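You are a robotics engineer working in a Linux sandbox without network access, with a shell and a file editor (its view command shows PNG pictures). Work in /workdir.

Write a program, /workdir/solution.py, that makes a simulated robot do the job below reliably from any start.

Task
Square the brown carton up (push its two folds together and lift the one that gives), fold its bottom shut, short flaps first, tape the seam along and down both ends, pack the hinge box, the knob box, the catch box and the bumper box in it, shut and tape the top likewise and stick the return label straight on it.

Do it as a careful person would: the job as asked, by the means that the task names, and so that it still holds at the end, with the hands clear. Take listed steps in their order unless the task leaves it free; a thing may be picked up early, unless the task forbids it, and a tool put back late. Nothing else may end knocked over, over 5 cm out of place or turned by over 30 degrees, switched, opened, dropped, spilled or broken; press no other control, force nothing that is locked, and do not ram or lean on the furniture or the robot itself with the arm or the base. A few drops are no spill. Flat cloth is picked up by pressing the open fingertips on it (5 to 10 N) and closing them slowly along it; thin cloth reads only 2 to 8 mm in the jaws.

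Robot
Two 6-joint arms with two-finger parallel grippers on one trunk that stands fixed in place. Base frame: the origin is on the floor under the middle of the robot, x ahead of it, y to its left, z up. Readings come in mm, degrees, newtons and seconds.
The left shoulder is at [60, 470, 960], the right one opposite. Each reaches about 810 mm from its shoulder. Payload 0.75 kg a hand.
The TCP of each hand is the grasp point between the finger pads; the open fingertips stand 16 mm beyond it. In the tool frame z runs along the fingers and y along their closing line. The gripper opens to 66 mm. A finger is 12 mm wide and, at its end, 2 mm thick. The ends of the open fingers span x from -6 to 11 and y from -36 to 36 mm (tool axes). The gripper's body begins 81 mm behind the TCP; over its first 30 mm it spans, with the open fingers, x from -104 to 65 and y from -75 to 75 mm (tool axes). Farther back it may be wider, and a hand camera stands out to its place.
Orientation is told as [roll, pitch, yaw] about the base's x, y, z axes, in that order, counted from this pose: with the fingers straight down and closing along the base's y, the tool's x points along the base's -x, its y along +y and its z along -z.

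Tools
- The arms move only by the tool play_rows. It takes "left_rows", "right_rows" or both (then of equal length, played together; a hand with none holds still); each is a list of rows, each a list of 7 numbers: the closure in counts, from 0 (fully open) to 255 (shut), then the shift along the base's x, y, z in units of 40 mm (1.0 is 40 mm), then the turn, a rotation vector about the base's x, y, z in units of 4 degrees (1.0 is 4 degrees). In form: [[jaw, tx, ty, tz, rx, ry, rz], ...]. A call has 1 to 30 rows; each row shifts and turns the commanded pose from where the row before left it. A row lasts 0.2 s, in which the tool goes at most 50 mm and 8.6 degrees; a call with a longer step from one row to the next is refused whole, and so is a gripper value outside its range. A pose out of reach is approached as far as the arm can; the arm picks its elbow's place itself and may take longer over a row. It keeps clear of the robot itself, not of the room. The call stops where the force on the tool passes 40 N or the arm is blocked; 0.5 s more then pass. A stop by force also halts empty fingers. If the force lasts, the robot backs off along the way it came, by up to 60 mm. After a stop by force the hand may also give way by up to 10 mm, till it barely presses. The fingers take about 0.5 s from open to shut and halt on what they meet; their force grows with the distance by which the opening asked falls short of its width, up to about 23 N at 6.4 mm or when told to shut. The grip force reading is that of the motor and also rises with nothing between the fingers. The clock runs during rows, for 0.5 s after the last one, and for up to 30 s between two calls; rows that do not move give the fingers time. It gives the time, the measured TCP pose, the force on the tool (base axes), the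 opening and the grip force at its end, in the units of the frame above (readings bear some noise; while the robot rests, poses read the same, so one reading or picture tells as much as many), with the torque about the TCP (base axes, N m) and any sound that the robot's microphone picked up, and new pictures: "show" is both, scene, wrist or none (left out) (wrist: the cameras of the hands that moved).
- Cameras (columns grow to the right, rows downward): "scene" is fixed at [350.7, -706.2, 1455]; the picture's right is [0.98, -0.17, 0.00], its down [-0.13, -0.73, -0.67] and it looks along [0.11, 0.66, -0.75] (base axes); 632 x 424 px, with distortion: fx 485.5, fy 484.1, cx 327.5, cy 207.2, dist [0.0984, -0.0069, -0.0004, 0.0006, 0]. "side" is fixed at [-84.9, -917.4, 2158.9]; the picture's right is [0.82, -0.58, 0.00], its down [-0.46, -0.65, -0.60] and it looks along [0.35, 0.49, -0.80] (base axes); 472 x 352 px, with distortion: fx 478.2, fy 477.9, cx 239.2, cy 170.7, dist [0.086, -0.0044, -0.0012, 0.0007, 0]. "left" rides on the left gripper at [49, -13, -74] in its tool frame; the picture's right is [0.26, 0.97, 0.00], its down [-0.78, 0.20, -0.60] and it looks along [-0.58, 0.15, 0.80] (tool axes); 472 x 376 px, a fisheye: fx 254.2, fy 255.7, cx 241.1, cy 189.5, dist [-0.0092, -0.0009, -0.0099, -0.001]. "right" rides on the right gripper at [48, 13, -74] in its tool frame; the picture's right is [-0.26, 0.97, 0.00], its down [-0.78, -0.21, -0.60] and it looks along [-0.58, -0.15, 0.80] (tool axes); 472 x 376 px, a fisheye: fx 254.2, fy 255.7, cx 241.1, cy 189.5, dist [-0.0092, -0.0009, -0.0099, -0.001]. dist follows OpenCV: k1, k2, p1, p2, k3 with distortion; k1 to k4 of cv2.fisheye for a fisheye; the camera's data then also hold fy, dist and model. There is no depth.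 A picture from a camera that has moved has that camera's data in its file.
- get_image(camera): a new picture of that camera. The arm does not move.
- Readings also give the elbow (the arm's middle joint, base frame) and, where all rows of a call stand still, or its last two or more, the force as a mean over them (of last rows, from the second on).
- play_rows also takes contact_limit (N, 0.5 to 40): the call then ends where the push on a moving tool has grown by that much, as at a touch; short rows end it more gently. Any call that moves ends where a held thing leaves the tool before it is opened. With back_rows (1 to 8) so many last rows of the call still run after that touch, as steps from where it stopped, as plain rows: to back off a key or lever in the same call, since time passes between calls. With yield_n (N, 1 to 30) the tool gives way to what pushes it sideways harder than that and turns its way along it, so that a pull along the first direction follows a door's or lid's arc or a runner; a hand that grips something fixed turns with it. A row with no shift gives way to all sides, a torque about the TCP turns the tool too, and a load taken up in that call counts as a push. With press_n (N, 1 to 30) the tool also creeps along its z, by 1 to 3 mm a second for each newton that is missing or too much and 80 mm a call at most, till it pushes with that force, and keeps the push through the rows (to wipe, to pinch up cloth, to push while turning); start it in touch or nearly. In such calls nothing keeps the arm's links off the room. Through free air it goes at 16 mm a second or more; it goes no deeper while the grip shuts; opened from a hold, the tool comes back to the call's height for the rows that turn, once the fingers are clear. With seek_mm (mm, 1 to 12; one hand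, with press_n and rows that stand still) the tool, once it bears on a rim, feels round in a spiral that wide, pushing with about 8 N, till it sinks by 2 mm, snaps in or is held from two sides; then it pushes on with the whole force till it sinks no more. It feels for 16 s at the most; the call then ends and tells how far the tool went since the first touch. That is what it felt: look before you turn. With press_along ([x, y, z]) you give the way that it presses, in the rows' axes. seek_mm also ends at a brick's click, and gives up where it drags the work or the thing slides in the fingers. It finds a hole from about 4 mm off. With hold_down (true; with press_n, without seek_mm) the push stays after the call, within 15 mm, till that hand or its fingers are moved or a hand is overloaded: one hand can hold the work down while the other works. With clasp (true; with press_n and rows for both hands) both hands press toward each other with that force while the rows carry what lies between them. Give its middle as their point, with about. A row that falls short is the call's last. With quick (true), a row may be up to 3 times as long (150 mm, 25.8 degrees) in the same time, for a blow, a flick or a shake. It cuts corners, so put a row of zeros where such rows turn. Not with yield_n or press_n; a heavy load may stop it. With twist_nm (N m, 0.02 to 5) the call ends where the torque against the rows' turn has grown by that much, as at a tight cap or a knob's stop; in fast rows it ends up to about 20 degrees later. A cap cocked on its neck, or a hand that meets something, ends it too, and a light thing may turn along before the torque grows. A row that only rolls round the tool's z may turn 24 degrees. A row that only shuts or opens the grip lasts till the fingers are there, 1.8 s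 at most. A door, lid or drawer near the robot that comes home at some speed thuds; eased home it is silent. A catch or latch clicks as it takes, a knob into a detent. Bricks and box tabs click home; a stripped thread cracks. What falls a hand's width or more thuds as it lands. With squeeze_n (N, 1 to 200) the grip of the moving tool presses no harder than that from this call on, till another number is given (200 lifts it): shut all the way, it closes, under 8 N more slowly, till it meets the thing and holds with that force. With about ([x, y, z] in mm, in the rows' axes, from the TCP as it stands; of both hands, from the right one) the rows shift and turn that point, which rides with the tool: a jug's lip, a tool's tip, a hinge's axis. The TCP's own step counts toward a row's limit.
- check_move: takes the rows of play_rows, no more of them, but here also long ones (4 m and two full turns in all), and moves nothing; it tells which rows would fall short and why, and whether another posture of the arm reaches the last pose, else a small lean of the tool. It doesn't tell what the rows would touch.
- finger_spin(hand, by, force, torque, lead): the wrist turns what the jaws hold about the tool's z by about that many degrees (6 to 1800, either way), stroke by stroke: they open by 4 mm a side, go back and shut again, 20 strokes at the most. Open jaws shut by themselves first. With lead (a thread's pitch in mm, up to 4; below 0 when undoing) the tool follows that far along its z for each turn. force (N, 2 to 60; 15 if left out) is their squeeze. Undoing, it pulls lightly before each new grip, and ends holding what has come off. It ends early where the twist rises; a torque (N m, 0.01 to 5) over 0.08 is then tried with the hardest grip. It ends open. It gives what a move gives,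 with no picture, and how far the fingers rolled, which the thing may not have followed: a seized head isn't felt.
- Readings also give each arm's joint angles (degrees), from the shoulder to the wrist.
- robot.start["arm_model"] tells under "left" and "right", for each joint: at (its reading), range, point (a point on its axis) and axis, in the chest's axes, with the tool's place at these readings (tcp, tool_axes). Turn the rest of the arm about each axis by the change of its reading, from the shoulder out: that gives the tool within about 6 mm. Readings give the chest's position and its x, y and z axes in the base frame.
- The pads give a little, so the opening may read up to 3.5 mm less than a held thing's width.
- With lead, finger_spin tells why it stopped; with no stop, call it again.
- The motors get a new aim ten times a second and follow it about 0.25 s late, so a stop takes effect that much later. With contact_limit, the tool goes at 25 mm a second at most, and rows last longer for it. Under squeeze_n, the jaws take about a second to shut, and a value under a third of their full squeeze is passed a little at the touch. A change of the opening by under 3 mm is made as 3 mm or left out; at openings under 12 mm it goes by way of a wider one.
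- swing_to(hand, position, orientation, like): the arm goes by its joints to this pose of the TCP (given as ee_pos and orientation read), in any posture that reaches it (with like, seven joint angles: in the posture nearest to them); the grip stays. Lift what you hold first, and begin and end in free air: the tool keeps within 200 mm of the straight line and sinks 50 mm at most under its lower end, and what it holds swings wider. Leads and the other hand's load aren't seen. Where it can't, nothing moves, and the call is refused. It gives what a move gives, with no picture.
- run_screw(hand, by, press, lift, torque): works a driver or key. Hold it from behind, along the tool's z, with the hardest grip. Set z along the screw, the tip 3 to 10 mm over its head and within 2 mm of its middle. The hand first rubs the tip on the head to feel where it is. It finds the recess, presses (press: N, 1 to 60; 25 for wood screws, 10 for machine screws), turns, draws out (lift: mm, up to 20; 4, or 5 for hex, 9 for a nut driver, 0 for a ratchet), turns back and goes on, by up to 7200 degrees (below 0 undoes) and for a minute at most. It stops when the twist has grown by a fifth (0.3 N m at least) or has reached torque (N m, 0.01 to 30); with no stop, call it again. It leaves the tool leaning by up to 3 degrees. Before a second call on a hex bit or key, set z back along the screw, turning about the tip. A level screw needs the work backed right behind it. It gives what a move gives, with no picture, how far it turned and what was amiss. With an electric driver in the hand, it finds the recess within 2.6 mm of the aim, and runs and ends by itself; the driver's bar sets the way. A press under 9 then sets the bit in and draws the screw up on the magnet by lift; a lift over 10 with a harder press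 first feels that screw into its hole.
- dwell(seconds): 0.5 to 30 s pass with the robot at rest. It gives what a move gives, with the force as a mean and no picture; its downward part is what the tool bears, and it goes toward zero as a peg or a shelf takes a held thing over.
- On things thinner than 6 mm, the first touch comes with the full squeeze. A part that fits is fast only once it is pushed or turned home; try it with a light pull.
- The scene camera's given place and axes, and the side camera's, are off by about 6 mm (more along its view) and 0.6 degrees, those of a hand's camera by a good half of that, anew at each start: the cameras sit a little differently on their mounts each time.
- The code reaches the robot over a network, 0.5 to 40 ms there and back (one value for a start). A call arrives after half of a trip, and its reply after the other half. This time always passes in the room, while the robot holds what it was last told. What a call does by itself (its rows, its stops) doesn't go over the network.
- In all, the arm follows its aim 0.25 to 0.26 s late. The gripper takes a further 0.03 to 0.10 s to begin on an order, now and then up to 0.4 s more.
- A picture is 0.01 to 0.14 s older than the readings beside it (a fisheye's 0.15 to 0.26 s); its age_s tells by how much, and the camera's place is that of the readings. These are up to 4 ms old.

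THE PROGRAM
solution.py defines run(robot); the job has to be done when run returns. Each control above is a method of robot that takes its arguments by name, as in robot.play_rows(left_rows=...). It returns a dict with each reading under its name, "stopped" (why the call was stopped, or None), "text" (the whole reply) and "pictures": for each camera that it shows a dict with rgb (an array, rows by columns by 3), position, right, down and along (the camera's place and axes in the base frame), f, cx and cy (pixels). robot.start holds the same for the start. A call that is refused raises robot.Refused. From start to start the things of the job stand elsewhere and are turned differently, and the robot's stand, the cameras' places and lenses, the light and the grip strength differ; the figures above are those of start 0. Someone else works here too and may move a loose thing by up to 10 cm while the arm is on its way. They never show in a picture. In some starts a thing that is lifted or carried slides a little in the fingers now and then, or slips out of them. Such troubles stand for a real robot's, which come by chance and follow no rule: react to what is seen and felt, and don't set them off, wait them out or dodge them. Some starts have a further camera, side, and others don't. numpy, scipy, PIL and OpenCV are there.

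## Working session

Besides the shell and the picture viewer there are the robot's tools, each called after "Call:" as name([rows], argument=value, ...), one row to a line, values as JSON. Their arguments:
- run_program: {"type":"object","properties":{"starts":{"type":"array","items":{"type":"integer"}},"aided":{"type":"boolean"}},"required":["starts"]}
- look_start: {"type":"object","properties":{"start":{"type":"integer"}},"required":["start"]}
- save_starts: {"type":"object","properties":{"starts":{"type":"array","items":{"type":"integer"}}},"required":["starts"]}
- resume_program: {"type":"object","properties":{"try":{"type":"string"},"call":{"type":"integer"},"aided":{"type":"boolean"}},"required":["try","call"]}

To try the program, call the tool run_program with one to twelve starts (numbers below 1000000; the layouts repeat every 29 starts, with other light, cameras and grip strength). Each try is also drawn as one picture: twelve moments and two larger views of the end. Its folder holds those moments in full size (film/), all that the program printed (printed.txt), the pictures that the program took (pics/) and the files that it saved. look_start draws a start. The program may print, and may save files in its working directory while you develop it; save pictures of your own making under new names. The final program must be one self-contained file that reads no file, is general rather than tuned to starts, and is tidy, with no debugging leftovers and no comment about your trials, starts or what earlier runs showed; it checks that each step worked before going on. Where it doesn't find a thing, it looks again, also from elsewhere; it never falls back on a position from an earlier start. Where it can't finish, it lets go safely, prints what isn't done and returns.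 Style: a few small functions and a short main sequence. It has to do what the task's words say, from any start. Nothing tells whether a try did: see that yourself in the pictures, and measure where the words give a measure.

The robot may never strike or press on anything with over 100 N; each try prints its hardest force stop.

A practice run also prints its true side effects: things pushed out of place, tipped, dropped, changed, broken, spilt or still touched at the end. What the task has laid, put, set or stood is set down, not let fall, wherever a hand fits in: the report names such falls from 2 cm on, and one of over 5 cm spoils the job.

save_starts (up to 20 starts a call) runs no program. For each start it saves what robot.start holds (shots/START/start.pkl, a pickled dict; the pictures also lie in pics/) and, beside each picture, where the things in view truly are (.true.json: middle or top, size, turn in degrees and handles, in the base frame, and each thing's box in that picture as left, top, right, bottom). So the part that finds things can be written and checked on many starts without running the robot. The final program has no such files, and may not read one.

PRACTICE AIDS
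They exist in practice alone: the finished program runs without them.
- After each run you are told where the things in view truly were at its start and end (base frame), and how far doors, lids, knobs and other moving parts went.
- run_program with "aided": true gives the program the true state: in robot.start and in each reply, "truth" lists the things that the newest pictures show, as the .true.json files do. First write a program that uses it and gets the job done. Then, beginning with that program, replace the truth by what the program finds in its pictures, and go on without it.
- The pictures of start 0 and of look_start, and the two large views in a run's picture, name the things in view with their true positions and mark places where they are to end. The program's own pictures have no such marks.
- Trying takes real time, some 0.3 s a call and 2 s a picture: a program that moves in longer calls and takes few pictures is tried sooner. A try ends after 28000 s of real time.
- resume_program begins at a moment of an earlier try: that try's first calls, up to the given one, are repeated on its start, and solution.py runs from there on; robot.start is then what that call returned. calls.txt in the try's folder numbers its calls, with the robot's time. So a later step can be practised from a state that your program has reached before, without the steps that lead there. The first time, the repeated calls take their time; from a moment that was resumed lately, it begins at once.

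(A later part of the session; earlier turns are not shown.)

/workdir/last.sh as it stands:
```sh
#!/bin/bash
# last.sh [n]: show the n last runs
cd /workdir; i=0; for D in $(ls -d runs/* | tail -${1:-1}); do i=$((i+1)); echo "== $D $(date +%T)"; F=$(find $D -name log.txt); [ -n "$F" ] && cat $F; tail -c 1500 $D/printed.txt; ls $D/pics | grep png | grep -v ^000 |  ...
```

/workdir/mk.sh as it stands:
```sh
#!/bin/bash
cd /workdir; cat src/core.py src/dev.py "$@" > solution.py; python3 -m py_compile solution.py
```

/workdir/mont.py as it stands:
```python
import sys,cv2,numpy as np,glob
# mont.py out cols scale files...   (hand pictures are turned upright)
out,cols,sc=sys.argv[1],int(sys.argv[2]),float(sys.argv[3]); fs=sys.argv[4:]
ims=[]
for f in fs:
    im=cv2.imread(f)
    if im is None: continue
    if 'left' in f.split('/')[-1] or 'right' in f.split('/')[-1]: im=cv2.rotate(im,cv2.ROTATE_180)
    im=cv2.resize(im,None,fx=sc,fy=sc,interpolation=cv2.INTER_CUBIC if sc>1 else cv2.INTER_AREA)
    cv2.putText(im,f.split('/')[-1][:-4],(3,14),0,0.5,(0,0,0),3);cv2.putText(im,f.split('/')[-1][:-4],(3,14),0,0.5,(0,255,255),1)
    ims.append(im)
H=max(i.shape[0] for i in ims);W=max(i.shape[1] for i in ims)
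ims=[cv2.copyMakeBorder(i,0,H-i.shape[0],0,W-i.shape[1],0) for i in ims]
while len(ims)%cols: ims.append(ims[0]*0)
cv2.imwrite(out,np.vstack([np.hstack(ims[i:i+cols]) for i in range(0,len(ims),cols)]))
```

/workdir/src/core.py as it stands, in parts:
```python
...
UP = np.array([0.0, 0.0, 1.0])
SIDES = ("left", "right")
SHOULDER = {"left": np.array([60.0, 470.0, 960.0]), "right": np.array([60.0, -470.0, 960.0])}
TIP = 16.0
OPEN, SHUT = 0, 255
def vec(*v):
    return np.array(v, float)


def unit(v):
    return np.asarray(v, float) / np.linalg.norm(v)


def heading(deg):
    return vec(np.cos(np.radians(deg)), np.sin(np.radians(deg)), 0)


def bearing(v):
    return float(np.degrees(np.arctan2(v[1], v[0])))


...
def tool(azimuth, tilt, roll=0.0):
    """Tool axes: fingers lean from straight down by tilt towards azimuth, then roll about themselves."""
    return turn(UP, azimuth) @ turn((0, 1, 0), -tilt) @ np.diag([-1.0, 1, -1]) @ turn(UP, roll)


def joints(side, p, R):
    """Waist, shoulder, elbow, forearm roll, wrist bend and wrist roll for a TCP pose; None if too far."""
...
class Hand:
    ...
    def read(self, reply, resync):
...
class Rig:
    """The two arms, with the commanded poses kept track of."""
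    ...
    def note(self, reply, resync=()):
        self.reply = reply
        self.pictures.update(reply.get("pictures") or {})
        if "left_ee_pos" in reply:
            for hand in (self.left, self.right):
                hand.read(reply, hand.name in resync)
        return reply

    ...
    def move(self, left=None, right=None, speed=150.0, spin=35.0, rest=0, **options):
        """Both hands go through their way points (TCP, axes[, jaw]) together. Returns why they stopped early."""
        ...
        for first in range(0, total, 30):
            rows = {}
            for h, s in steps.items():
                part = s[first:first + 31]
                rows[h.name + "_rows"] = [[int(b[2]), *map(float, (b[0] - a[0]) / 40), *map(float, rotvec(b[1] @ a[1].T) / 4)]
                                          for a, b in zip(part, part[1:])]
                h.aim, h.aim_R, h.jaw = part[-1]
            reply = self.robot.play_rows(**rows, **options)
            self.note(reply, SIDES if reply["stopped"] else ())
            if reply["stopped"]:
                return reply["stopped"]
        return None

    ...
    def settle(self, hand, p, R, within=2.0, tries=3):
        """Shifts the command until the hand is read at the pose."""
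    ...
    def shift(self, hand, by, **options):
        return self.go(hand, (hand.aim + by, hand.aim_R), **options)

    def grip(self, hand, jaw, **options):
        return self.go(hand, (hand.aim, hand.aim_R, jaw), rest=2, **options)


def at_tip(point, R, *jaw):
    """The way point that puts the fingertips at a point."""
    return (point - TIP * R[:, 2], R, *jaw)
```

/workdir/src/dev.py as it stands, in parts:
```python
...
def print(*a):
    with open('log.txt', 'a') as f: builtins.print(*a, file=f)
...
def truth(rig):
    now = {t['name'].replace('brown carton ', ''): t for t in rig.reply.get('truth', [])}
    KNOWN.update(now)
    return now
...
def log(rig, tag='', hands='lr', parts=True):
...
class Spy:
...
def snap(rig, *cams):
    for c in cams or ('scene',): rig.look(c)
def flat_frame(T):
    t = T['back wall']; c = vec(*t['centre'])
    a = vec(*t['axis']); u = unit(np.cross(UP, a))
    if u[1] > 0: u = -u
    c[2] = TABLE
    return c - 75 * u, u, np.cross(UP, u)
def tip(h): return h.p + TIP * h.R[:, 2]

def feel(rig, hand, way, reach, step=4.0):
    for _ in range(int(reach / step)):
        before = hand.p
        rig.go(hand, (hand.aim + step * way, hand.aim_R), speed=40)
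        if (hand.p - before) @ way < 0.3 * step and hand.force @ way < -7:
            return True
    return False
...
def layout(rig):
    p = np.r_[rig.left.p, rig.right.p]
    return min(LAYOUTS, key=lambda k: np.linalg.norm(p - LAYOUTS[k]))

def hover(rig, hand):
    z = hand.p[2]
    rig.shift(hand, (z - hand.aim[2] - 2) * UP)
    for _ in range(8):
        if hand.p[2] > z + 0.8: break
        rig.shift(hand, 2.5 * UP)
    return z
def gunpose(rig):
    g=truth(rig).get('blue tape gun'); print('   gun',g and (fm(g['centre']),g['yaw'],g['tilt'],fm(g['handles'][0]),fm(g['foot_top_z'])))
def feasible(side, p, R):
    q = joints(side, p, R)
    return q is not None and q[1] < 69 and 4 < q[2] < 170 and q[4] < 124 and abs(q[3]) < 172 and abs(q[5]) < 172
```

```bash
cd /workdir && python3 - <<'E'
s=open('src/core.py').read()
s=s.replace('''            self.note(reply, SIDES if reply["stopped"] else ())
''','''            self.note(reply, [s for s in SIDES if reply["stopped"] or s + " hand out of reach" in reply["text"]])
''')
open('src/core.py','w').write(s)
E
cat >> src/dev.py <<'E'
def low_finger(point, R, half=33.0, *jaw):
    s = -np.sign(R[2, 1])
    return (point - TIP * R[:, 2] - s * half * R[:, 1], R, *jaw)
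def ltip(h): return tip(h) - np.sign(h.R[2, 1]) * h.width / 2 * h.R[:, 1]
def angs(rig):
    T = truth(rig); print('    ', {''.join(w[0] for w in n.replace('back', 'K').split()): t['now'] for n, t in T.items() if 'now' in t})
E
cat > exp/e2.py <<'E'
def A(rig):
    L,R=rig.left,rig.right
    c,u,v=flat_frame(truth(rig)); au=bearing(u); lf=c-187*u; rf=c+187*u
    RL=tool(au+20,2); RR=tool(au+180-20,20)
    rig.move(left=at_tip(lf-10*u+80*UP,RL,SHUT),right=at_tip(rf+14*u+80*UP,RR,SHUT))
    rig.move(left=at_tip(lf-10*u+10*UP,RL),right=at_tip(rf+14*u+4*UP,RR))
    feel(rig,L,-UP,24,3); feel(rig,R,-UP,24,3); log(rig,'felt')
    rig.shift(L,-6*UP)
    z=hover(rig,R); log(rig,'hover')
    for k in range(5):
        rig.shift(R,-10*u+(z+2-R.p[2])*UP,speed=40); log(rig,f'in{k}')
    snap(rig,'right','left')
    rig.shift(R,18*UP,speed=30); log(rig,'up')
    rad=unit((R.p-SHOULDER['right'])*[1,1,0])
    for k in range(8):
        if rig.move(right=(R.aim-4*u+2*rad*0,R.aim_R),left=(L.aim+2*u,L.aim_R),speed=20,rest=3): break
        log(rig,f'p{k}')
        if truth(rig).get('left wall',{}).get('now',0)>5: break
    snap(rig,'right','left','scene'); log(rig)
def B(rig):
    L,R=rig.left,rig.right
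    c,u,v=flat_frame(truth(rig)); au=bearing(u); lf=c-185*u
    P=lambda s,w,z: lf+s*u+w*v+z*UP
    RL=tool(au+30,25); RR=tool(au+180-15,48,90)
    if not feasible('right',low_finger(P(385,-105,0),RR)[0],RR): RR=tool(au+180-15,48,-90); print('other roll')
    print(joints('right',low_finger(P(385,-105,0),RR)[0],RR))
    rig.move(left=at_tip(P(130,0,80),RL,SHUT),right=low_finger(P(385,-105,80),RR))
    rig.move(left=at_tip(P(130,0,15),RL),right=low_finger(P(385,-105,8),RR))
    feel(rig,L,-UP,24,3); feel(rig,R,-UP,30,3); log(rig,'felt'); print(ltip(R))
    z=hover(rig,R); log(rig,'hover'); snap(rig,'right')
    for k in range(4):
        rig.shift(R,-8*u+(z+1-R.p[2])*UP,speed=40); log(rig,f'in{k}'); print(ltip(R))
    snap(rig,'right')
    for a in (15,30,50,70,85):
        rig.move(right=low_finger(P(352,-50-55*np.cos(np.radians(a)),12+55*np.sin(np.radians(a))),RR),speed=50); log(rig,f'a{a}')
    snap(rig,'right','scene'); log(rig)
    rig.shift(R,50*u-30*v,rest=3); angs(rig)
    rig.move(left=at_tip(P(130,0,60),RL)); angs(rig)
    RL=tool(au+55,35)
    rig.move(left=[at_tip(P(120,-150,70),RL),at_tip(P(175,-130,30),RL),at_tip(P(185,-100,10),RL)],right=[low_finger(P(400,-20,60),RR),low_finger(P(388,-20,8),RR)])
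    feel(rig,L,-UP,24,3); feel(rig,R,-UP,30,3); log(rig,'felt'); snap(rig,'left')
    z=hover(rig,R)
    for k in range(3):
        rig.shift(R,-10*u+(z+1-R.p[2])*UP,speed=40)
    log(rig,'under')
    for a in (8,15,25,35):
        rig.move(right=low_finger(P(208+150*np.cos(np.radians(a)),-20,4+150*np.sin(np.radians(a))),RR),speed=50); log(rig,f'w{a}')
    snap(rig,'left','right','scene'); log(rig)
    rig.shift(R,50*u,rest=3); angs(rig)
    rig.shift(L,-60*v+40*UP,rest=10); angs(rig); snap(rig); angs(rig)
def C(rig):
    L,R=rig.left,rig.right
    c,u,v=flat_frame(truth(rig))
    rig.move(right=(vec(430,-380,930),tool(0,0))); snap(rig,'right')
    g=truth(rig)['blue tape gun']; a=g['yaw']; ex=heading(a); ey=heading(a+90)
    h=vec(*g['centre'])-72*ex-17*ey
    RR=tool(a,10)
    rig.move(right=(h+100*UP,RR),left=(vec(380,150,950),tool(-60,60)))
    rig.move(right=(h-8*UP,RR),speed=80)
    rig.grip(R,SHUT)
    rig.move(right=[(h+200*UP+40*ex,RR),(h+300*UP+20*ex,RR)],speed=120)
    p=c+10*u; av=bearing(v)
    RR=tool(av,0); RL=tool(av-75,55)
    rig.move(right=(vec(p[0],p[1],1040),RR),left=at_tip(c-120*u-30*v+30*UP,RL,0),rest=3)
    rig.move(right=(R.aim,RR),squeeze_n=7,rest=15); rig.move(right=(R.aim,RR),squeeze_n=200,rest=5); snap(rig,'left'); gunpose(rig)
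    t=0
    for k in range(2):
        t+=truth(rig)['blue tape gun']['tilt']-90; RR=tool(av,t); rig.move(right=(R.aim,RR),rest=2); gunpose(rig)
    feel(rig,L,-UP,40,4)
    rig.move(right=(vec(p[0],p[1],1000),RR),speed=80); gunpose(rig)
    feel(rig,R,-UP,50,4); snap(rig,'left'); log(rig,'felt'); gunpose(rig)
    for k in range(3):
        rig.shift(R,35*u,speed=40); snap(rig,'left'); log(rig,'drag','r'); gunpose(rig)
    rig.shift(R,25*UP,speed=40); snap(rig,'left'); log(rig,'lift','r'); gunpose(rig)
    rig.shift(R,25*UP,speed=40); snap(rig,'left'); log(rig,'lift','r'); gunpose(rig)
    rig.shift(R,40*UP-30*u,speed=40); snap(rig,'left','scene'); log(rig,'lift','r'); gunpose(rig)
def D(rig):
    L,R=rig.left,rig.right
    T=truth(rig); t=T['return label']; c=vec(*t['centre']); az=t['yaw']+90; d=heading(az)
    RL=tool(az,62,90); e=c-57*d
    print(joints('left',e,tool(az,62,90)),joints('left',e,tool(az,62,-90)))
    if not feasible('left',e,RL): RL=tool(az,62,-90)
    RR=tool(40,50)
    rig.move(left=at_tip(e-40*d+60*UP,RL,130),right=(e-vec(60,190,-50),RR))
    rig.move(left=at_tip(e-25*d+3*UP,RL)); rig.settle(L,at_tip(e-25*d+3*UP,RL)[0],RL); snap(rig,'left','right'); log(rig,'pre','l',['return label'])
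    rig.shift(L,42*d-6*UP,speed=40); snap(rig,'left'); log(rig,'in','l',['return label'])
    rig.grip(L,SHUT); snap(rig,'left'); log(rig,'shut','l',['return label'])
    for k in range(3):
        rig.shift(L,20*UP-10*d,speed=40); snap(rig,'right'); log(rig,'up','l',['return label'])
    rig.shift(L,-100*d+20*UP,speed=80,rest=3); snap(rig,'left','right'); log(rig,'back','l',['return label'])
    rig.grip(L,100); rig.move(left=(L.aim,RL),rest=8); snap(rig,'left','right'); log(rig,'open','l',['return label'])
def run(robot):
    rig=Rig(Spy(robot))
    {14:A,15:B,22:C,27:D}[layout(rig)](rig)
E
./mk.sh exp/e2.py
```

```text
(no output)
```

Call:
run_program(starts=[14,15,22,27], aided=true)

```text
start 14: the program ran to its end; ended at 33 s after 36 calls; force stops 1, the hardest at 40 N; side effects: none; picture: runs/010_start14/film.png
truly, at the start (base frame, mm): brown carton middle [458.0, -8.0, 742.0], turned -94.0 degrees; hinge box middle [306.0, 136.0, 755.0], turned -89.0 degrees; brown carton inside top [413.0, -4.0, 818.0], turned -94.0 degrees; knob box middle [482.0, 251.0, 760.0], turned -111.0 degrees; catch box middle [328.0, 253.0, 754.0], turned -74.0 degrees; bumper box middle [385.0, 160.0, 752.0], turned -125.0 degrees; return label middle [610.0, 182.0, 815.0], turned -94.0 degrees; brown carton front bottom flap middle [369.0, -1.0, 742.0], turned to 0.0 degrees (shut 90.0, open 0.0); brown carton left bottom flap middle [376.0, 34.0, 748.0], turned to 0.0 degrees (shut 90.0, open 0.0); brown carton back bottom flap middle [358.0, -150.0, 751.0], turned to 0.0 degrees (shut 90.0, open 0.0); brown carton left wall middle [460.0, 27.0, 748.0], turned to 2.0 degrees (shut 90.0, open 0.0); brown carton back wall middle [446.0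, -157.0, 751.0], turned to 178.0 degrees (shut 90.0, open 0.0); brown carton left top flap middle [545.0, 21.0, 748.0], turned to 0.0 degrees (shut 90.0, open 0.0); brown carton front top flap middle [546.0, -14.0, 742.0], turned to 0.0 degrees (shut 90.0, open 0.0); brown carton back top flap middle [535.0, -164.0, 751.0], turned to 0.0 degrees (shut 90.0, open 0.0); label feeder middle [636.0, 181.0, 777.0], turned -94.0 degrees
truly, at the end (base frame, mm): brown carton middle [462.0, 1.0, 742.0], turned -89.0 degrees; hinge box middle [306.0, 136.0, 755.0], turned -89.0 degrees; brown carton inside top [417.0, 0.0, 818.0], turned -89.0 degrees; knob box middle [482.0, 251.0, 760.0], turned -111.0 degrees; catch box middle [328.0, 253.0, 754.0], turned -74.0 degrees; bumper box middle [385.0, 160.0, 752.0], turned -125.0 degrees; return label middle [610.0, 182.0, 815.0], turned -94.0 degrees; brown carton left wall middle [462.0, 36.0, 748.0], turned to 2.0 degrees (shut 90.0, open 0.0); brown carton right wall middle [465.0, -184.0, 744.0], turned to 2.0 degrees (shut 90.0, open 0.0); brown carton left top flap middle [546.0, 37.0, 748.0], turned to 0.0 degrees (shut 90.0, open 0.0); brown carton right bottom flap middle [380.0, -186.0, 744.0], turned to -0.0 degrees (shut 90.0, open 0.0); brown carton back wall middle [464.0, -149.0, 751.0], turned to 178.0 degrees (shut 90.0, open 0.0); brown carton left bottom flap middle [377.0, 35.0, 748.0], turned to 0.0 degrees (shut 90.0, open 0.0); brown carton front top flap middle [551.0, 2.0, 742.0], turned to 0.0 degrees (shut 90.0, open 0.0); brown carton back bottom flap middle [376.0, -151.0, 751.0], turned to 0.0 degrees (shut 90.0, open 0.0); brown carton back top flap middle [553.0, -148.0, 751.0], turned to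 0.0 degrees (shut 90.0, open 0.0)
truly, parts that move: brown carton front bottom flap turns from 90 (shut) to 0 (open) degrees: 0 at the start, 0 to 0 on the way, 0 at the end; brown carton left bottom flap turns from 90 (shut) to 0 (open) degrees: 0 at the start, 0 to 0 on the way, 0 at the end; brown carton back bottom flap turns from 90 (shut) to 0 (open) degrees: 0 at the start, 0 to 0 on the way, 0 at the end; brown carton left wall turns from 90 (shut) to 0 (open) degrees: 2 at the start, 2 to 2 on the way, 2 at the end; brown carton back wall turns from 90 (shut) to 0 (open) degrees: 178 at the start, 178 to 178 on the way, 178 at the end; brown carton left top flap turns from 90 (shut) to 0 (open) degrees: 0 at the start, 0 to 0 on the way, 0 at the end; brown carton front top flap turns from 90 (shut) to 0 (open) degrees: 0 at the start, 0 to 0 on the way, 0 at the end; brown carton back top flap turns from 90 (shut) to 0 (open) degrees: 0 at the start, 0 to 0 on the way, 0 at the end

start 15: the program ran to its end; ended at 41 s after 47 calls; force stops 0; side effects: none; picture: runs/010_start15/film.png
truly, at the start (base frame, mm): brown carton middle [428.0, -33.0, 742.0], turned -80.0 degrees; hinge box middle [375.0, 179.0, 755.0], turned -167.0 degrees; brown carton inside top [384.0, -40.0, 818.0], turned -80.0 degrees; knob box middle [308.0, 296.0, 760.0], turned -29.0 degrees; catch box middle [534.0, 162.0, 754.0], turned 122.0 degrees; bumper box middle [419.0, 286.0, 752.0], turned -36.0 degrees; return label middle [530.0, 322.0, 815.0], turned -93.0 degrees; brown carton front bottom flap middle [340.0, -48.0, 742.0], turned to 0.0 degrees (shut 90.0, open 0.0); brown carton left bottom flap middle [338.0, -13.0, 748.0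], turned to 0.0 degrees (shut 90.0, open 0.0); brown carton back bottom flap middle [366.0, -196.0, 751.0], turned to 0.0 degrees (shut 90.0, open 0.0); brown carton left wall middle [421.0, 2.0, 748.0], turned to 2.0 degrees (shut 90.0, open 0.0); brown carton back wall middle [454.0, -180.0, 751.0], turned to 178.0 degrees (shut 90.0, open 0.0); brown carton right bottom flap middle [376.0, -230.0, 744.0], turned to -0.0 degrees (shut 90.0, open 0.0); brown carton right wall middle [460.0, -215.0, 744.0], turned to 2.0 degrees (shut 90.0, open 0.0); label feeder middle [556.0, 320.0, 777.0], turned -93.0 degrees; brown carton left top flap middle [505.0, 17.0, 748.0], turned to 0.0 degrees (shut 90.0, open 0.0)
truly, at the end (base frame, mm): hinge box middle [375.0, 179.0, 755.0], turned -167.0 degrees; brown carton inside top [395.0, -40.0, 818.0], turned -75.0 degrees; knob box middle [308.0, 296.0, 760.0], turned -29.0 degrees; catch box middle [534.0, 162.0, 754.0], turned 122.0 degrees; bumper box middle [419.0, 286.0, 752.0], turned -36.0 degrees; return label middle [530.0, 322.0, 815.0], turned -93.0 degrees; brown carton front bottom flap middle [352.0, -51.0, 742.0], turned to 0.2 degrees (shut 90.0, open 0.0); brown carton left bottom flap middle [347.0, -16.0, 748.0], turned to 0.0 degrees (shut 90.0, open 0.0); brown carton back bottom flap middle [390.0, -196.0, 751.0], turned to 0.3 degrees (shut 90.0, open 0.0); brown carton right bottom flap middle [403.0, -229.0, 744.0], turned to -0.0 degrees (shut 90.0, open 0.0); brown carton right wall middle [485.0, -208.0, 744.0], turned to 2.0 degrees (shut 90.0, open 0.0); brown carton back wall middle [476.0, -174.0, 751.0], turned to 178.0 degrees (shut 90.0, open 0.0); brown carton right top flap middle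 [567.0, -186.0, 744.0], turned to -0.1 degrees (shut 90.0, open 0.0); blue tape gun middle [454.0, -474.0, 769.0], turned 9.0 degrees; brown carton left wall middle [429.0, 5.0, 748.0], turned to 2.0 degrees (shut 90.0, open 0.0); brown carton back top flap middle [562.0, -151.0, 751.0], turned to 0.2 degrees (shut 90.0, open 0.0)
truly, parts that move: brown carton front bottom flap turns from 90 (shut) to 0 (open) degrees: 0 at the start, 0 to 0.2 on the way, 0.2 at the end; brown carton left bottom flap turns from 90 (shut) to 0 (open) degrees: 0 at the start, 0 to 0 on the way, 0 at the end; brown carton back bottom flap turns from 90 (shut) to 0 (open) degrees: 0 at the start, -8.4 to 0.3 on the way, 0.3 at the end; brown carton left wall turns from 90 (shut) to 0 (open) degrees: 2 at the start, 2 to 2 on the way, 2 at the end; brown carton back wall turns from 90 (shut) to 0 (open) degrees: 178 at the start, 178 to 178 on the way, 178 at the end; brown carton right bottom flap turns from 90 (shut) to 0 (open) degrees: -0 at the start, -0 to 8.3 on the way, -0 at the end; brown carton right wall turns from 90 (shut) to 0 (open) degrees: 2 at the start, 2 to 2 on the way, 2 at the end; brown carton left top flap turns from 90 (shut) to 0 (open) degrees: 0 at the start, -0.1 to 0 on the way, -0 at the end

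start 22: the program ran to its end; ended at 44 s after 42 calls; force stops 0; side effects: return gun is still touched; picture: runs/010_start22/film.png
truly, at the start (base frame, mm): brown carton middle [319.0, -41.0, 742.0], turned -74.0 degrees; hinge box middle [409.0, 166.0, 755.0], turned -175.0 degrees; brown carton inside top [276.0, -54.0, 818.0], turned -74.0 degrees; knob box middle [333.0, 383.0, 760.0], turned 152.0 degrees; catch box middle [531.0, 121.0, 754.0], turned -169.0 degrees; bumper box middle [350.0, 277.0, 752.0], turned -70.0 degrees; return label middle [523.0, 255.0, 815.0], turned -84.0 degrees; brown carton left wall middle [309.0, -8.0, 748.0], turned to 2.0 degrees (shut 90.0, open 0.0); brown carton left bottom flap middle [228.0, -31.0, 748.0], turned to 0.0 degrees (shut 90.0, open 0.0); brown carton front bottom flap middle [234.0, -66.0, 742.0], turned to 0.0 degrees (shut 90.0, open 0.0); label feeder middle [549.0, 257.0, 777.0], turned -84.0 degrees; brown carton left top flap middle [391.0, 16.0, 748.0], turned to 0.0 degrees (shut 90.0, open 0.0); brown carton front top flap middle [405.0, -17.0, 742.0], turned to 0.0 degrees (shut 90.0, open 0.0); brown carton back wall middle [361.0, -185.0, 751.0], turned to 178.0 degrees (shut 90.0, open 0.0); brown carton back bottom flap middle [275.0, -210.0, 751.0], turned to 0.0 degrees (shut 90.0, open 0.0); brown carton back top flap middle [446.0, -161.0, 751.0], turned to 0.0 degrees (shut 90.0, open 0.0)
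truly, at the end (base frame, mm): brown carton middle [319.0, -41.0, 742.0], turned -74.0 degrees; hinge box middle [409.0, 166.0, 755.0], turned -175.0 degrees; brown carton inside top [276.0, -54.0, 818.0], turned -74.0 degrees; knob box middle [333.0, 383.0, 760.0], turned 152.0 degrees; catch box middle [531.0, 121.0, 754.0], turned -169.0 degrees; bumper box middle [350.0, 277.0, 752.0], turned -70.0 degrees; return label middle [523.0, 255.0, 815.0], turned -84.0 degrees; brown carton left wall middle [309.0, -8.0, 748.0], turned to 2.0 degrees (shut 90.0, open 0.0); brown carton left top flap middle [391.0, 16.0, 748.0], turned to 0.0 degrees (shut 90.0, open 0.0); brown carton left bottom flap middle [228.0, -31.0, 748.0], turned to 0.0 degrees (shut 90.0, open 0.0); blue tape gun middle [391.0, -229.0, 986.0], turned 156.0 degrees; brown carton front top flap middle [405.0, -17.0, 742.0], turned to -0.0 degrees (shut 90.0, open 0.0); brown carton front bottom flap middle [234.0, -66.0, 742.0], turned to -0.0 degrees (shut 90.0, open 0.0); brown carton back wall middle [361.0, -185.0, 751.0], turned to 178.0 degrees (shut 90.0, open 0.0); brown carton back top flap middle [446.0, -161.0, 751.0], turned to 0.0 degrees (shut 90.0, open 0.0); brown carton back bottom flap middle [275.0, -210.0, 751.0], turned to 0.0 degrees (shut 90.0, open 0.0)
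truly, parts that move: brown carton left wall turns from 90 (shut) to 0 (open) degrees: 2 at the start, 2 to 2 on the way, 2 at the end; brown carton left bottom flap turns from 90 (shut) to 0 (open) degrees: 0 at the start, 0 to 0 on the way, 0 at the end; brown carton front bottom flap turns from 90 (shut) to 0 (open) degrees: 0 at the start, 0 to 0 on the way, -0 at the end; brown carton left top flap turns from 90 (shut) to 0 (open) degrees: 0 at the start, 0 to 0 on the way, 0 at the end; brown carton front top flap turns from 90 (shut) to 0 (open) degrees: 0 at the start, 0 to 0 on the way, -0 at the end; brown carton back wall turns from 90 (shut) to 0 (open) degrees: 178 at the start, 178 to 178 on the way, 178 at the end; brown carton back bottom flap turns from 90 (shut) to 0 (open) degrees: 0 at the start, 0 to 0 on the way, 0 at the end; brown carton back top flap turns from 90 (shut) to 0 (open) degrees: 0 at the start, 0 to 0 on the way, 0 at the end

start 27: the program ran to its end; ended at 19 s after 23 calls; force stops 0; side effects: return label is still touched; picture: runs/010_start27/film.png
truly, at the start (base frame, mm): brown carton middle [456.0, -51.0, 742.0], turned -80.0 degrees; hinge box middle [383.0, 134.0, 755.0], turned 113.0 degrees; brown carton inside top [412.0, -59.0, 818.0], turned -80.0 degrees; knob box middle [572.0, 221.0, 760.0], turned -78.0 degrees; catch box middle [533.0, 123.0, 754.0], turned -151.0 degrees; bumper box middle [485.0, 248.0, 752.0], turned -98.0 degrees; return label middle [668.0, 186.0, 815.0], turned -90.0 degrees; brown carton back bottom flap middle [393.0, -214.0, 751.0], turned to 0.0 degrees (shut 90.0, open 0.0); brown carton front bottom flap middle [368.0, -66.0, 742.0], turned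 to 0.0 degrees (shut 90.0, open 0.0); brown carton left bottom flap middle [366.0, -31.0, 748.0], turned to 0.0 degrees (shut 90.0, open 0.0); brown carton right bottom flap middle [403.0, -248.0, 744.0], turned to -0.0 degrees (shut 90.0, open 0.0); brown carton back wall middle [481.0, -199.0, 751.0], turned to 178.0 degrees (shut 90.0, open 0.0); brown carton left wall middle [450.0, -17.0, 748.0], turned to 2.0 degrees (shut 90.0, open 0.0); brown carton right wall middle [487.0, -234.0, 744.0], turned to 2.0 degrees (shut 90.0, open 0.0); label feeder middle [694.0, 186.0, 777.0], turned -90.0 degrees; brown carton back top flap middle [569.0, -184.0, 751.0], turned to 0.0 degrees (shut 90.0, open 0.0)
truly, at the end (base frame, mm): brown carton middle [456.0, -51.0, 742.0], turned -80.0 degrees; hinge box middle [383.0, 134.0, 755.0], turned 113.0 degrees; brown carton inside top [412.0, -59.0, 818.0], turned -80.0 degrees; knob box middle [572.0, 221.0, 760.0], turned -78.0 degrees; catch box middle [533.0, 123.0, 754.0], turned -151.0 degrees; bumper box middle [485.0, 248.0, 752.0], turned -98.0 degrees; return label middle [487.0, 205.0, 815.0], turned -154.0 degrees; brown carton left top flap middle [533.0, -2.0, 748.0], turned to 0.0 degrees (shut 90.0, open 0.0); brown carton front top flap middle [543.0, -36.0, 742.0], turned to 0.0 degrees (shut 90.0, open 0.0); brown carton left wall middle [450.0, -17.0, 748.0], turned to 2.0 degrees (shut 90.0, open 0.0); brown carton back top flap middle [569.0, -184.0, 751.0], turned to 0.0 degrees (shut 90.0, open 0.0); brown carton left bottom flap middle [366.0, -31.0, 748.0], turned to 0.0 degrees (shut 90.0, open 0.0); brown carton front bottom flap middle [368.0, -66.0, 742.0], turned to 0.0 degrees (shut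 90.0, open 0.0); brown carton back wall middle [481.0, -199.0, 751.0], turned to 178.0 degrees (shut 90.0, open 0.0); label feeder middle [694.0, 186.0, 777.0], turned -90.0 degrees; brown carton right wall middle [487.0, -234.0, 744.0], turned to 2.0 degrees (shut 90.0, open 0.0)
truly, parts that move: brown carton back bottom flap turns from 90 (shut) to 0 (open) degrees: 0 at the start, 0 to 0 on the way, 0 at the end; brown carton front bottom flap turns from 90 (shut) to 0 (open) degrees: 0 at the start, 0 to 0 on the way, 0 at the end; brown carton left bottom flap turns from 90 (shut) to 0 (open) degrees: 0 at the start, 0 to 0 on the way, 0 at the end; brown carton right bottom flap turns from 90 (shut) to 0 (open) degrees: -0 at the start, -0 to -0 on the way, -0 at the end; brown carton back wall turns from 90 (shut) to 0 (open) degrees: 178 at the start, 178 to 178 on the way, 178 at the end; brown carton left wall turns from 90 (shut) to 0 (open) degrees: 2 at the start, 2 to 2 on the way, 2 at the end; brown carton right wall turns from 90 (shut) to 0 (open) degrees: 2 at the start, 2 to 2 on the way, 2 at the end; brown carton back top flap turns from 90 (shut) to 0 (open) degrees: 0 at the start, 0 to 0 on the way, 0 at the end
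```

```bash
cd /workdir && ./last.sh 4
```

```text
== runs/010_start14 17:49:47
[felt] #12 l: tip 467,116,738 e -0,2,6 F -2,3,10 w0 | r: tip 434,-282,743 e -2,0,11 F -5,-3,12 w0 | lw=2 carton:458,-8,742 y-94 inside:413,-4,818 y-94
[hover] #17 l: tip 467,116,738 e -0,2,12 F -10,8,21 w0 | r: tip 430,-284,746 e -5,-2,-2 F 3,1,-4 w0 | lw=2 carton:458,-8,742 y-94 inside:413,-4,818 y-94
[in0] #18 l: tip 467,116,738 e -0,2,12 F -10,9,20 w0 | r: tip 429,-277,747 e -7,-4,1 F -2,-1,-1 w0 | lw=2 carton:458,-8,742 y-94 inside:413,-4,818 y-94
[in1] #19 l: tip 467,116,738 e -0,2,12 F -10,9,21 w0 | r: tip 432,-267,749 e -5,-4,5 F -4,-2,2 w0 | lw=2 carton:458,-6,742 y-94 inside:413,-2,818 y-94
[in2] #20 l: tip 467,116,738 e -0,2,12 F -10,8,20 w0 | r: tip 432,-258,745 e -6,-5,5 F -5,-5,6 w0 | lw=2 carton:459,3,742 y-95 inside:414,6,819 y-95
[in3] #21 l: tip 467,116,738 e -0,2,12 F -10,8,22 w0 | r: tip 436,-258,742 e -2,-16,3 F -5,-9,6 w0 | lw=2 carton:460,3,742 y-94 inside:415,5,819 y-94
[in4] #22 l: tip 467,116,738 e -0,2,12 F -10,9,22 w0 | r: tip 442,-259,742 e 2,-26,0 F -6,-12,2 w0 | lw=2 carton:461,3,742 y-93 inside:417,5,819 y-93
[up] #25 l: tip 467,116,738 e -0,2,12 F -10,8,21 w0 | r: tip 438,-259,750 e -1,-26,-10 F 0,-10,-4 w0 | lw=2 carton:460,3,745 y-94 t1 inside:416,7,822 y-94
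[p0] #26 l: tip 467,116,738 e -0,4,12 F -13,12,22 w0 | r: tip 440,-259,751 e 0,-30,-9 F -1,-13,-4 w0 | lw=2 carton:461,3,745 y-94 t1 inside:416,7,822 y-94
[p1] #27 l: tip 467,116,738 e 0,6,12 F -15,14,22 w0 | r: tip 442,-259,752 e 2,-34,-8 F -3,-16,-2 w0 | lw=2 carton:461,3,745 y-93 t1 inside:417,7,822 y-93
[p2] #28 l: tip 467,116,738 e 1,8,12 F -15,15,23 w0 | r: tip 446,-259,754 e 5,-38,-6 F -4,-18,-1 w0 | lw=2 carton:463,3,746 y-93 t2 inside:418,7,823 y-93
[p3] #29 l: tip 468,116,738 e 1,10,12 F -15,17,23 w0 | r: tip 449,-259,756 e 8,-42,-4 F -5,-20,1 w0 | lw=2 carton:463,3,746 y-92 t2 inside:419,7,823 y-92
[p4] #30 l: tip 468,116,738 e 1,12,12 F -18,18,23 w0 | r: tip 453,-259,758 e 12,-46,-2 F -6,-22,1 w0 | lw=2 carton:465,3,747 y-92 t2 inside:420,7,823 y-92
[p5] #31 l: tip 468,116,738 e 2,14,12 F -18,19,26 w0 | r: tip 456,-259,758 e 15,-50,-2 F -6,-24,2 w0 | lw=2 carton:466,3,747 y-91 t2 inside:421,6,823 y-91
[p6] #32 l: tip 468,116,738 e 2,16,12 F -20,21,27 w0 | r: tip 458,-259,758 e 16,-54,-2 F -6,-24,2 w0 | lw=2 carton:466,3,747 y-91 t2 inside:422,6,823 y-91
  #33 STOP stopped in row 3 (left hand): the force on the tool passed its limit at 40 N (the readings are from after the 
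[] #36 l: tip 468,116,738 e 0,0,0 F 4,-2,1 w0 | r: tip 460,-260,758 e 0,0,0 F 1,0,-0 w0 | lw=2 carton:462,1,742 y-89 inside:417,0,818 y-89
026_right 027_left 040_right 041_left 042_scene 
== runs/010_start15 17:49:47
[  2.  29. 131.  80.  49. -64.]
[felt] #9 l: tip 432,-52,756 e -0,0,6 F 0,3,9 w0 | r: tip 369,-298,767 e -5,1,9 F -7,-4,13 w65 | lw=2 carton:429,-34,742 y-80 inside:385,-42,818 y-80
[ 366. -320.  743.]
[hover] #11 l: tip 432,-52,756 e -0,-0,6 F -1,3,10 w0 | r: tip 368,-299,768 e -6,0,0 F 1,1,-4 w66 | lw=2 carton:429,-34,742 y-80 inside:385,-42,818 y-80
[in0] #13 l: tip 432,-52,756 e -0,-0,6 F -2,3,10 w0 | r: tip 367,-291,769 e -5,0,1 F 2,-1,-4 w66 | lw=2 carton:429,-34,742 y-80 inside:385,-42,818 y-80
[ 365. -312.  744.]
[in1] #14 l: tip 432,-52,756 e -0,-0,6 F -3,2,10 w0 | r: tip 368,-285,769 e -3,-2,2 F 3,-2,-4 w66 | lw=2 carton:429,-34,742 y-80 inside:385,-42,818 y-80
[ 366. -307.  744.]
[in2] #15 l: tip 432,-52,756 e 0,-0,6 F -2,3,9 w0 | r: tip 370,-283,768 e -0,-7,2 F 4,-5,-5 w66 | lw=2 carton:429,-34,742 y-80 inside:385,-42,818 y-80
[ 367. -305.  743.]
[in3] #16 l: tip 433,-52,756 e 1,1,7 F -2,4,10 w0 | r: tip 370,-279,767 e 1,-12,1 F 2,-9,-1 w66 | Kbf=-2 lw=2 rbf=2 carton:430,-34,742 y-80 inside:386,-41,818 y-80
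[ 367. -301.  742.]
[a15] #18 l: tip 435,-52,759 e 3,1,10 F -6,8,16 w0 | r: tip 372,-278,786 e 1,-12,-5 F 5,-4,-12 w66 | Kbf=-8 lw=2 rbf=8 carton:432,-34,745 y-81 t2 inside:388,-39,822 y-81
[a30] #19 l: tip 436,-53,763 e 4,-0,14 F -6,10,18 w0 | r: tip 371,-278,796 e -5,-12,-7 F 1,-6,-11 w66 | Kbf=-8 lw=2 rbf=8 carton:433,-35,749 y-81 t3 inside:389,-37,826 y-81
[a50] #20 l: tip 440,-52,767 e 8,1,18 F -4,8,18 w0 | r: tip 381,-278,808 e -7,-14,-10 F -2,-8,-11 w66 | Kbf=-8 lw=2 rbf=8 carton:437,-35,752 y-80 t5 inside:392,-36,829 y-80
[a70] #21 l: tip 447,-49,771 e 15,3,21 F -1,6,19 w0 | r: tip 399,-277,818 e -5,-16,-10 F -4,-10,-8 w66 | Kbf=-8 lw=2 rbf=8 carton:444,-32,755 y-77 t7 inside:398,-33,831 y-77
[a85] #22 l: tip 453,-47,773 e 20,5,24 F -1,8,20 w0 | r: tip 413,-276,826 e -5,-18,-5 F -6,-9,-4 w66 | Kbf=-8 lw=2 rbf=8 carton:448,-31,757 y-75 t8 inside:403,-31,834 y-75
[] #24 l: tip 453,-47,773 e 20,5,24 F -1,8,20 w0 | r: tip 413,-276,826 e -5,-18,-5 F -6,-9,-4 w66 | Kbf=-8 lw=2 rbf=8 carton:448,-31,757 y-75 t8 inside:403,-31,834 y-75
     {'lw': 2.0, 'fbf': 0.2, 'lbf': 0.0, 'ftf': 0.3, 'ltf': -0.0, 'rbf': -0.0, 'Kw': 178.0, 'Kbf': -0.0, 'Ktf': 0.2}
     {'lw': 2.0, 'fbf': 0.2, 'lbf': 0.0, 'ftf': 0.3, 'ltf': -0.0, 'rbf': -0.0, 'Kw': 178.0, 'Kbf': -0.0, 'rw': 2.0}
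[felt] #29 l: tip 336,-120,746 e -7,3,-1 F -5,11,7 w0 | r: tip 453,-284,782 e -5,4,12 F -6,0,14 w66 | lw=2 carton:437,-29,742 y-75 inside:394,-40,818 y-75
[under] #37 l: tip 337,-121,747 e -6,2,-1 F -4,8,6 w0 | r: tip 450,-259,785 e -3,-1,3 F 3,0,-2 w66 | lw=2 inside:395,-40,818 y-75
[w8] #38 l: tip 337,-121,747 e -6,2,-1 F -4,7,6 w0 | r: tip 450,-257,788 e -3,-1,-2 F 4,0,-4 w66 | lw=2 inside:395,-40,818 y-75
[w15] #39 l: tip 337,-121,747 e -6,2,-1 F -4,8,6 w0 | r: tip 450,-254,805 e -2,-2,-2 F 5,1,-4 w66 | lw=2 inside:395,-40,818 y-75
[w25] #40 l: tip 337,-121,747 e -6,2,-1 F -4,6,6 w0 | r: tip 448,-246,828 e -3,-2,-4 F 4,1,-4 w66 | lw=2 inside:395,-40,818 y-75
[w35] #41 l: tip 337,-121,747 e -6,2,-1 F -2,7,7 w0 | r: tip 443,-233,850 e -6,-2,-4 F 2,1,-4 w66 | lw=2 inside:395,-40,818 y-75
[] #44 l: tip 337,-121,747 e -6,2,-1 F -2,7,7 w0 | r: tip 443,-233,850 e -6,-2,-4 F 2,1,-4 w66 | lw=2 inside:395,-40,818 y-75
     {'fbf': 0.2, 'Kbf': 0.3, 'lbf': 0.0, 'rbf': -0.0, 'rw': 2.0, 'Kw': 178.0, 'lw': 2.0, 'rtf': -0.1, 'Ktf': 0.2}
     {'fbf': 0.2, 'lbf': 0.0, 'Kbf': 0.3, 'rbf': -0.0, 'rw': 2.0, 'Kw': 178.0, 'rtf': -0.1, 'lw': 2.0, 'Ktf': 0.2}
     {'fbf': 0.2, 'lbf': 0.0, 'Kbf': 0.3, 'rbf': -0.0, 'rw': 2.0, 'Kw': 178.0, 'rtf': -0.1, 'lw': 2.0, 'Ktf': 0.2}
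014_right 019_right 026_right 027_scene 034_left 048_left 049_right 050_scene 053_scene 
== runs/010_start22 17:49:47
  #7 left hand out of reach, approached as far as the arm can row 8 (row 8: joint 4, 6 at its end (1 is at the shoulder); short by 29.0 mm and 2.0 degrees)
   gun ('357,-159,957', -172.0, 97, '372,-174,1050', '801,1114')
   gun ('369,-155,949', 163.0, 91, '375,-172,1042', '794,1104')
   gun ('370,-154,948', 95.0, 90, '374,-172,1041', '794,1102')
   gun ('369,-154,915', 65.0, 89, '372,-173,1008', '760,1070')
[felt] #29 l: tip 310,42,783 e -1,-1,1 F -1,2,2 w66 | r: tip 367,-174,977 e 22,-53,13 F 2,4,9 w22 | lw=2 carton:319,-42,746 y-74 t2 inside:277,-56,822 y-74
   gun ('370,-153,905', 64.0, 89, '374,-172,998', '750,1059')
[drag] #31 r: tip 378,-207,975 e 22,-52,11 F 2,3,9 w22 | lw=2 carton:319,-42,746 y-74 t2 inside:277,-56,822 y-74
   gun ('381,-187,903', 39.0, 89, '384,-205,997', '749,1058')
[drag] #33 r: tip 387,-241,974 e 22,-52,10 F 4,4,8 w22 | lw=2 carton:319,-42,746 y-74 t2 inside:277,-56,822 y-74
   gun ('391,-221,902', 34.0, 89, '394,-239,995', '748,1056')
[drag] #35 r: tip 396,-277,966 e 22,-55,2 F 7,3,-2 w22 | lw=2 carton:319,-41,742 y-74 inside:276,-54,818 y-74
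   gun ('399,-258,894', -161.0, 91, '404,-275,987', '740,1048')
[lift] #37 r: tip 393,-279,984 e 19,-57,-6 F 2,1,-6 w22 | lw=2 carton:319,-41,742 y-74 inside:276,-54,818 y-74
   gun ('394,-261,910', -155.0, 92, '401,-277,1004', '756,1065')
[lift] #39 r: tip 396,-279,1008 e 21,-56,-6 F 1,1,-8 w22 | lw=2 carton:319,-41,742 y-74 inside:276,-54,818 y-74
   gun ('397,-260,935', -155.0, 92, '403,-276,1029', '780,1090')
[lift] #42 r: tip 388,-249,1058 e 22,-55,4 F -4,-3,-7 w22 | lw=2 carton:319,-41,742 y-74 inside:276,-54,818 y-74
   gun ('391,-229,986', 155.0, 90, '395,-246,1079', '832,1140')
002_right 013_left 035_left 037_left 039_left 041_left 044_left 046_left 048_left 049_scene 
== runs/010_start27 17:49:47
[-37.  47.  89. 108.  34. -41.] [-37.  47.  89. 108.  34. 139.]
[pre] #6 l: tip 586,185,819 e -2,4,-1 F -2,3,3 w32 | lw=2 carton:456,-51,742 y-80 inside:412,-59,818 y-80  label:668,186,815 y-90
[in] #8 l: tip 627,183,812 e -4,1,-2 F -5,4,1 w32 | lw=2 carton:456,-51,742 y-80 inside:412,-59,818 y-80  label:668,186,815 y-90
[shut] #10 l: tip 634,182,831 e 3,1,16 F -14,6,17 w1 | lw=2 carton:456,-51,742 y-80 inside:412,-59,818 y-80  label:670,186,824 y-90
[up] #12 l: tip 625,186,833 e 4,4,-2 F 9,-5,-1 w0 | lw=2 carton:456,-51,742 y-80 inside:412,-59,818 y-80  label:662,188,826 y-89 t4
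[up] #14 l: tip 610,184,840 e -0,3,-14 F 6,-4,-4 w0 | lw=2 carton:456,-51,742 y-80 inside:412,-59,818 y-80  label:646,186,830 y-89 t13
[up] #16 l: tip 601,183,860 e 1,2,-14 F 5,-4,-3 w0 | lw=2 carton:456,-51,742 y-80 inside:412,-59,818 y-80  label:634,184,840 y-90 t26
[back] #19 l: tip 501,181,887 e 0,0,-7 F 2,-4,-3 w0 | lw=2 carton:456,-51,742 y-80 inside:412,-59,818 y-80  label:525,182,851 y-92 t45
[open] #23 l: tip 498,183,885 e -3,2,-9 F 1,-1,-3 w40 | lw=2 carton:456,-51,742 y-80 inside:412,-59,818 y-80  label:487,205,815 y-154 t89
006_left 007_right 009_left 011_left 014_right 016_right 018_right 020_left 021_right 025_left 026_right 
```

```bash
cd /workdir && python3 mont.py v/a.png 4 1 P3/0{35,37,39,41,44,46,48}_left.png P3/049_scene.png && python3 mont.py v/b.png 4 1 P4/0{06_left,07_right,09_left,11_left,14_right,16_right,18_right,20_left,21_right,25_left,26_right}.png P2/019_right.png
```

```text
(no output)
```

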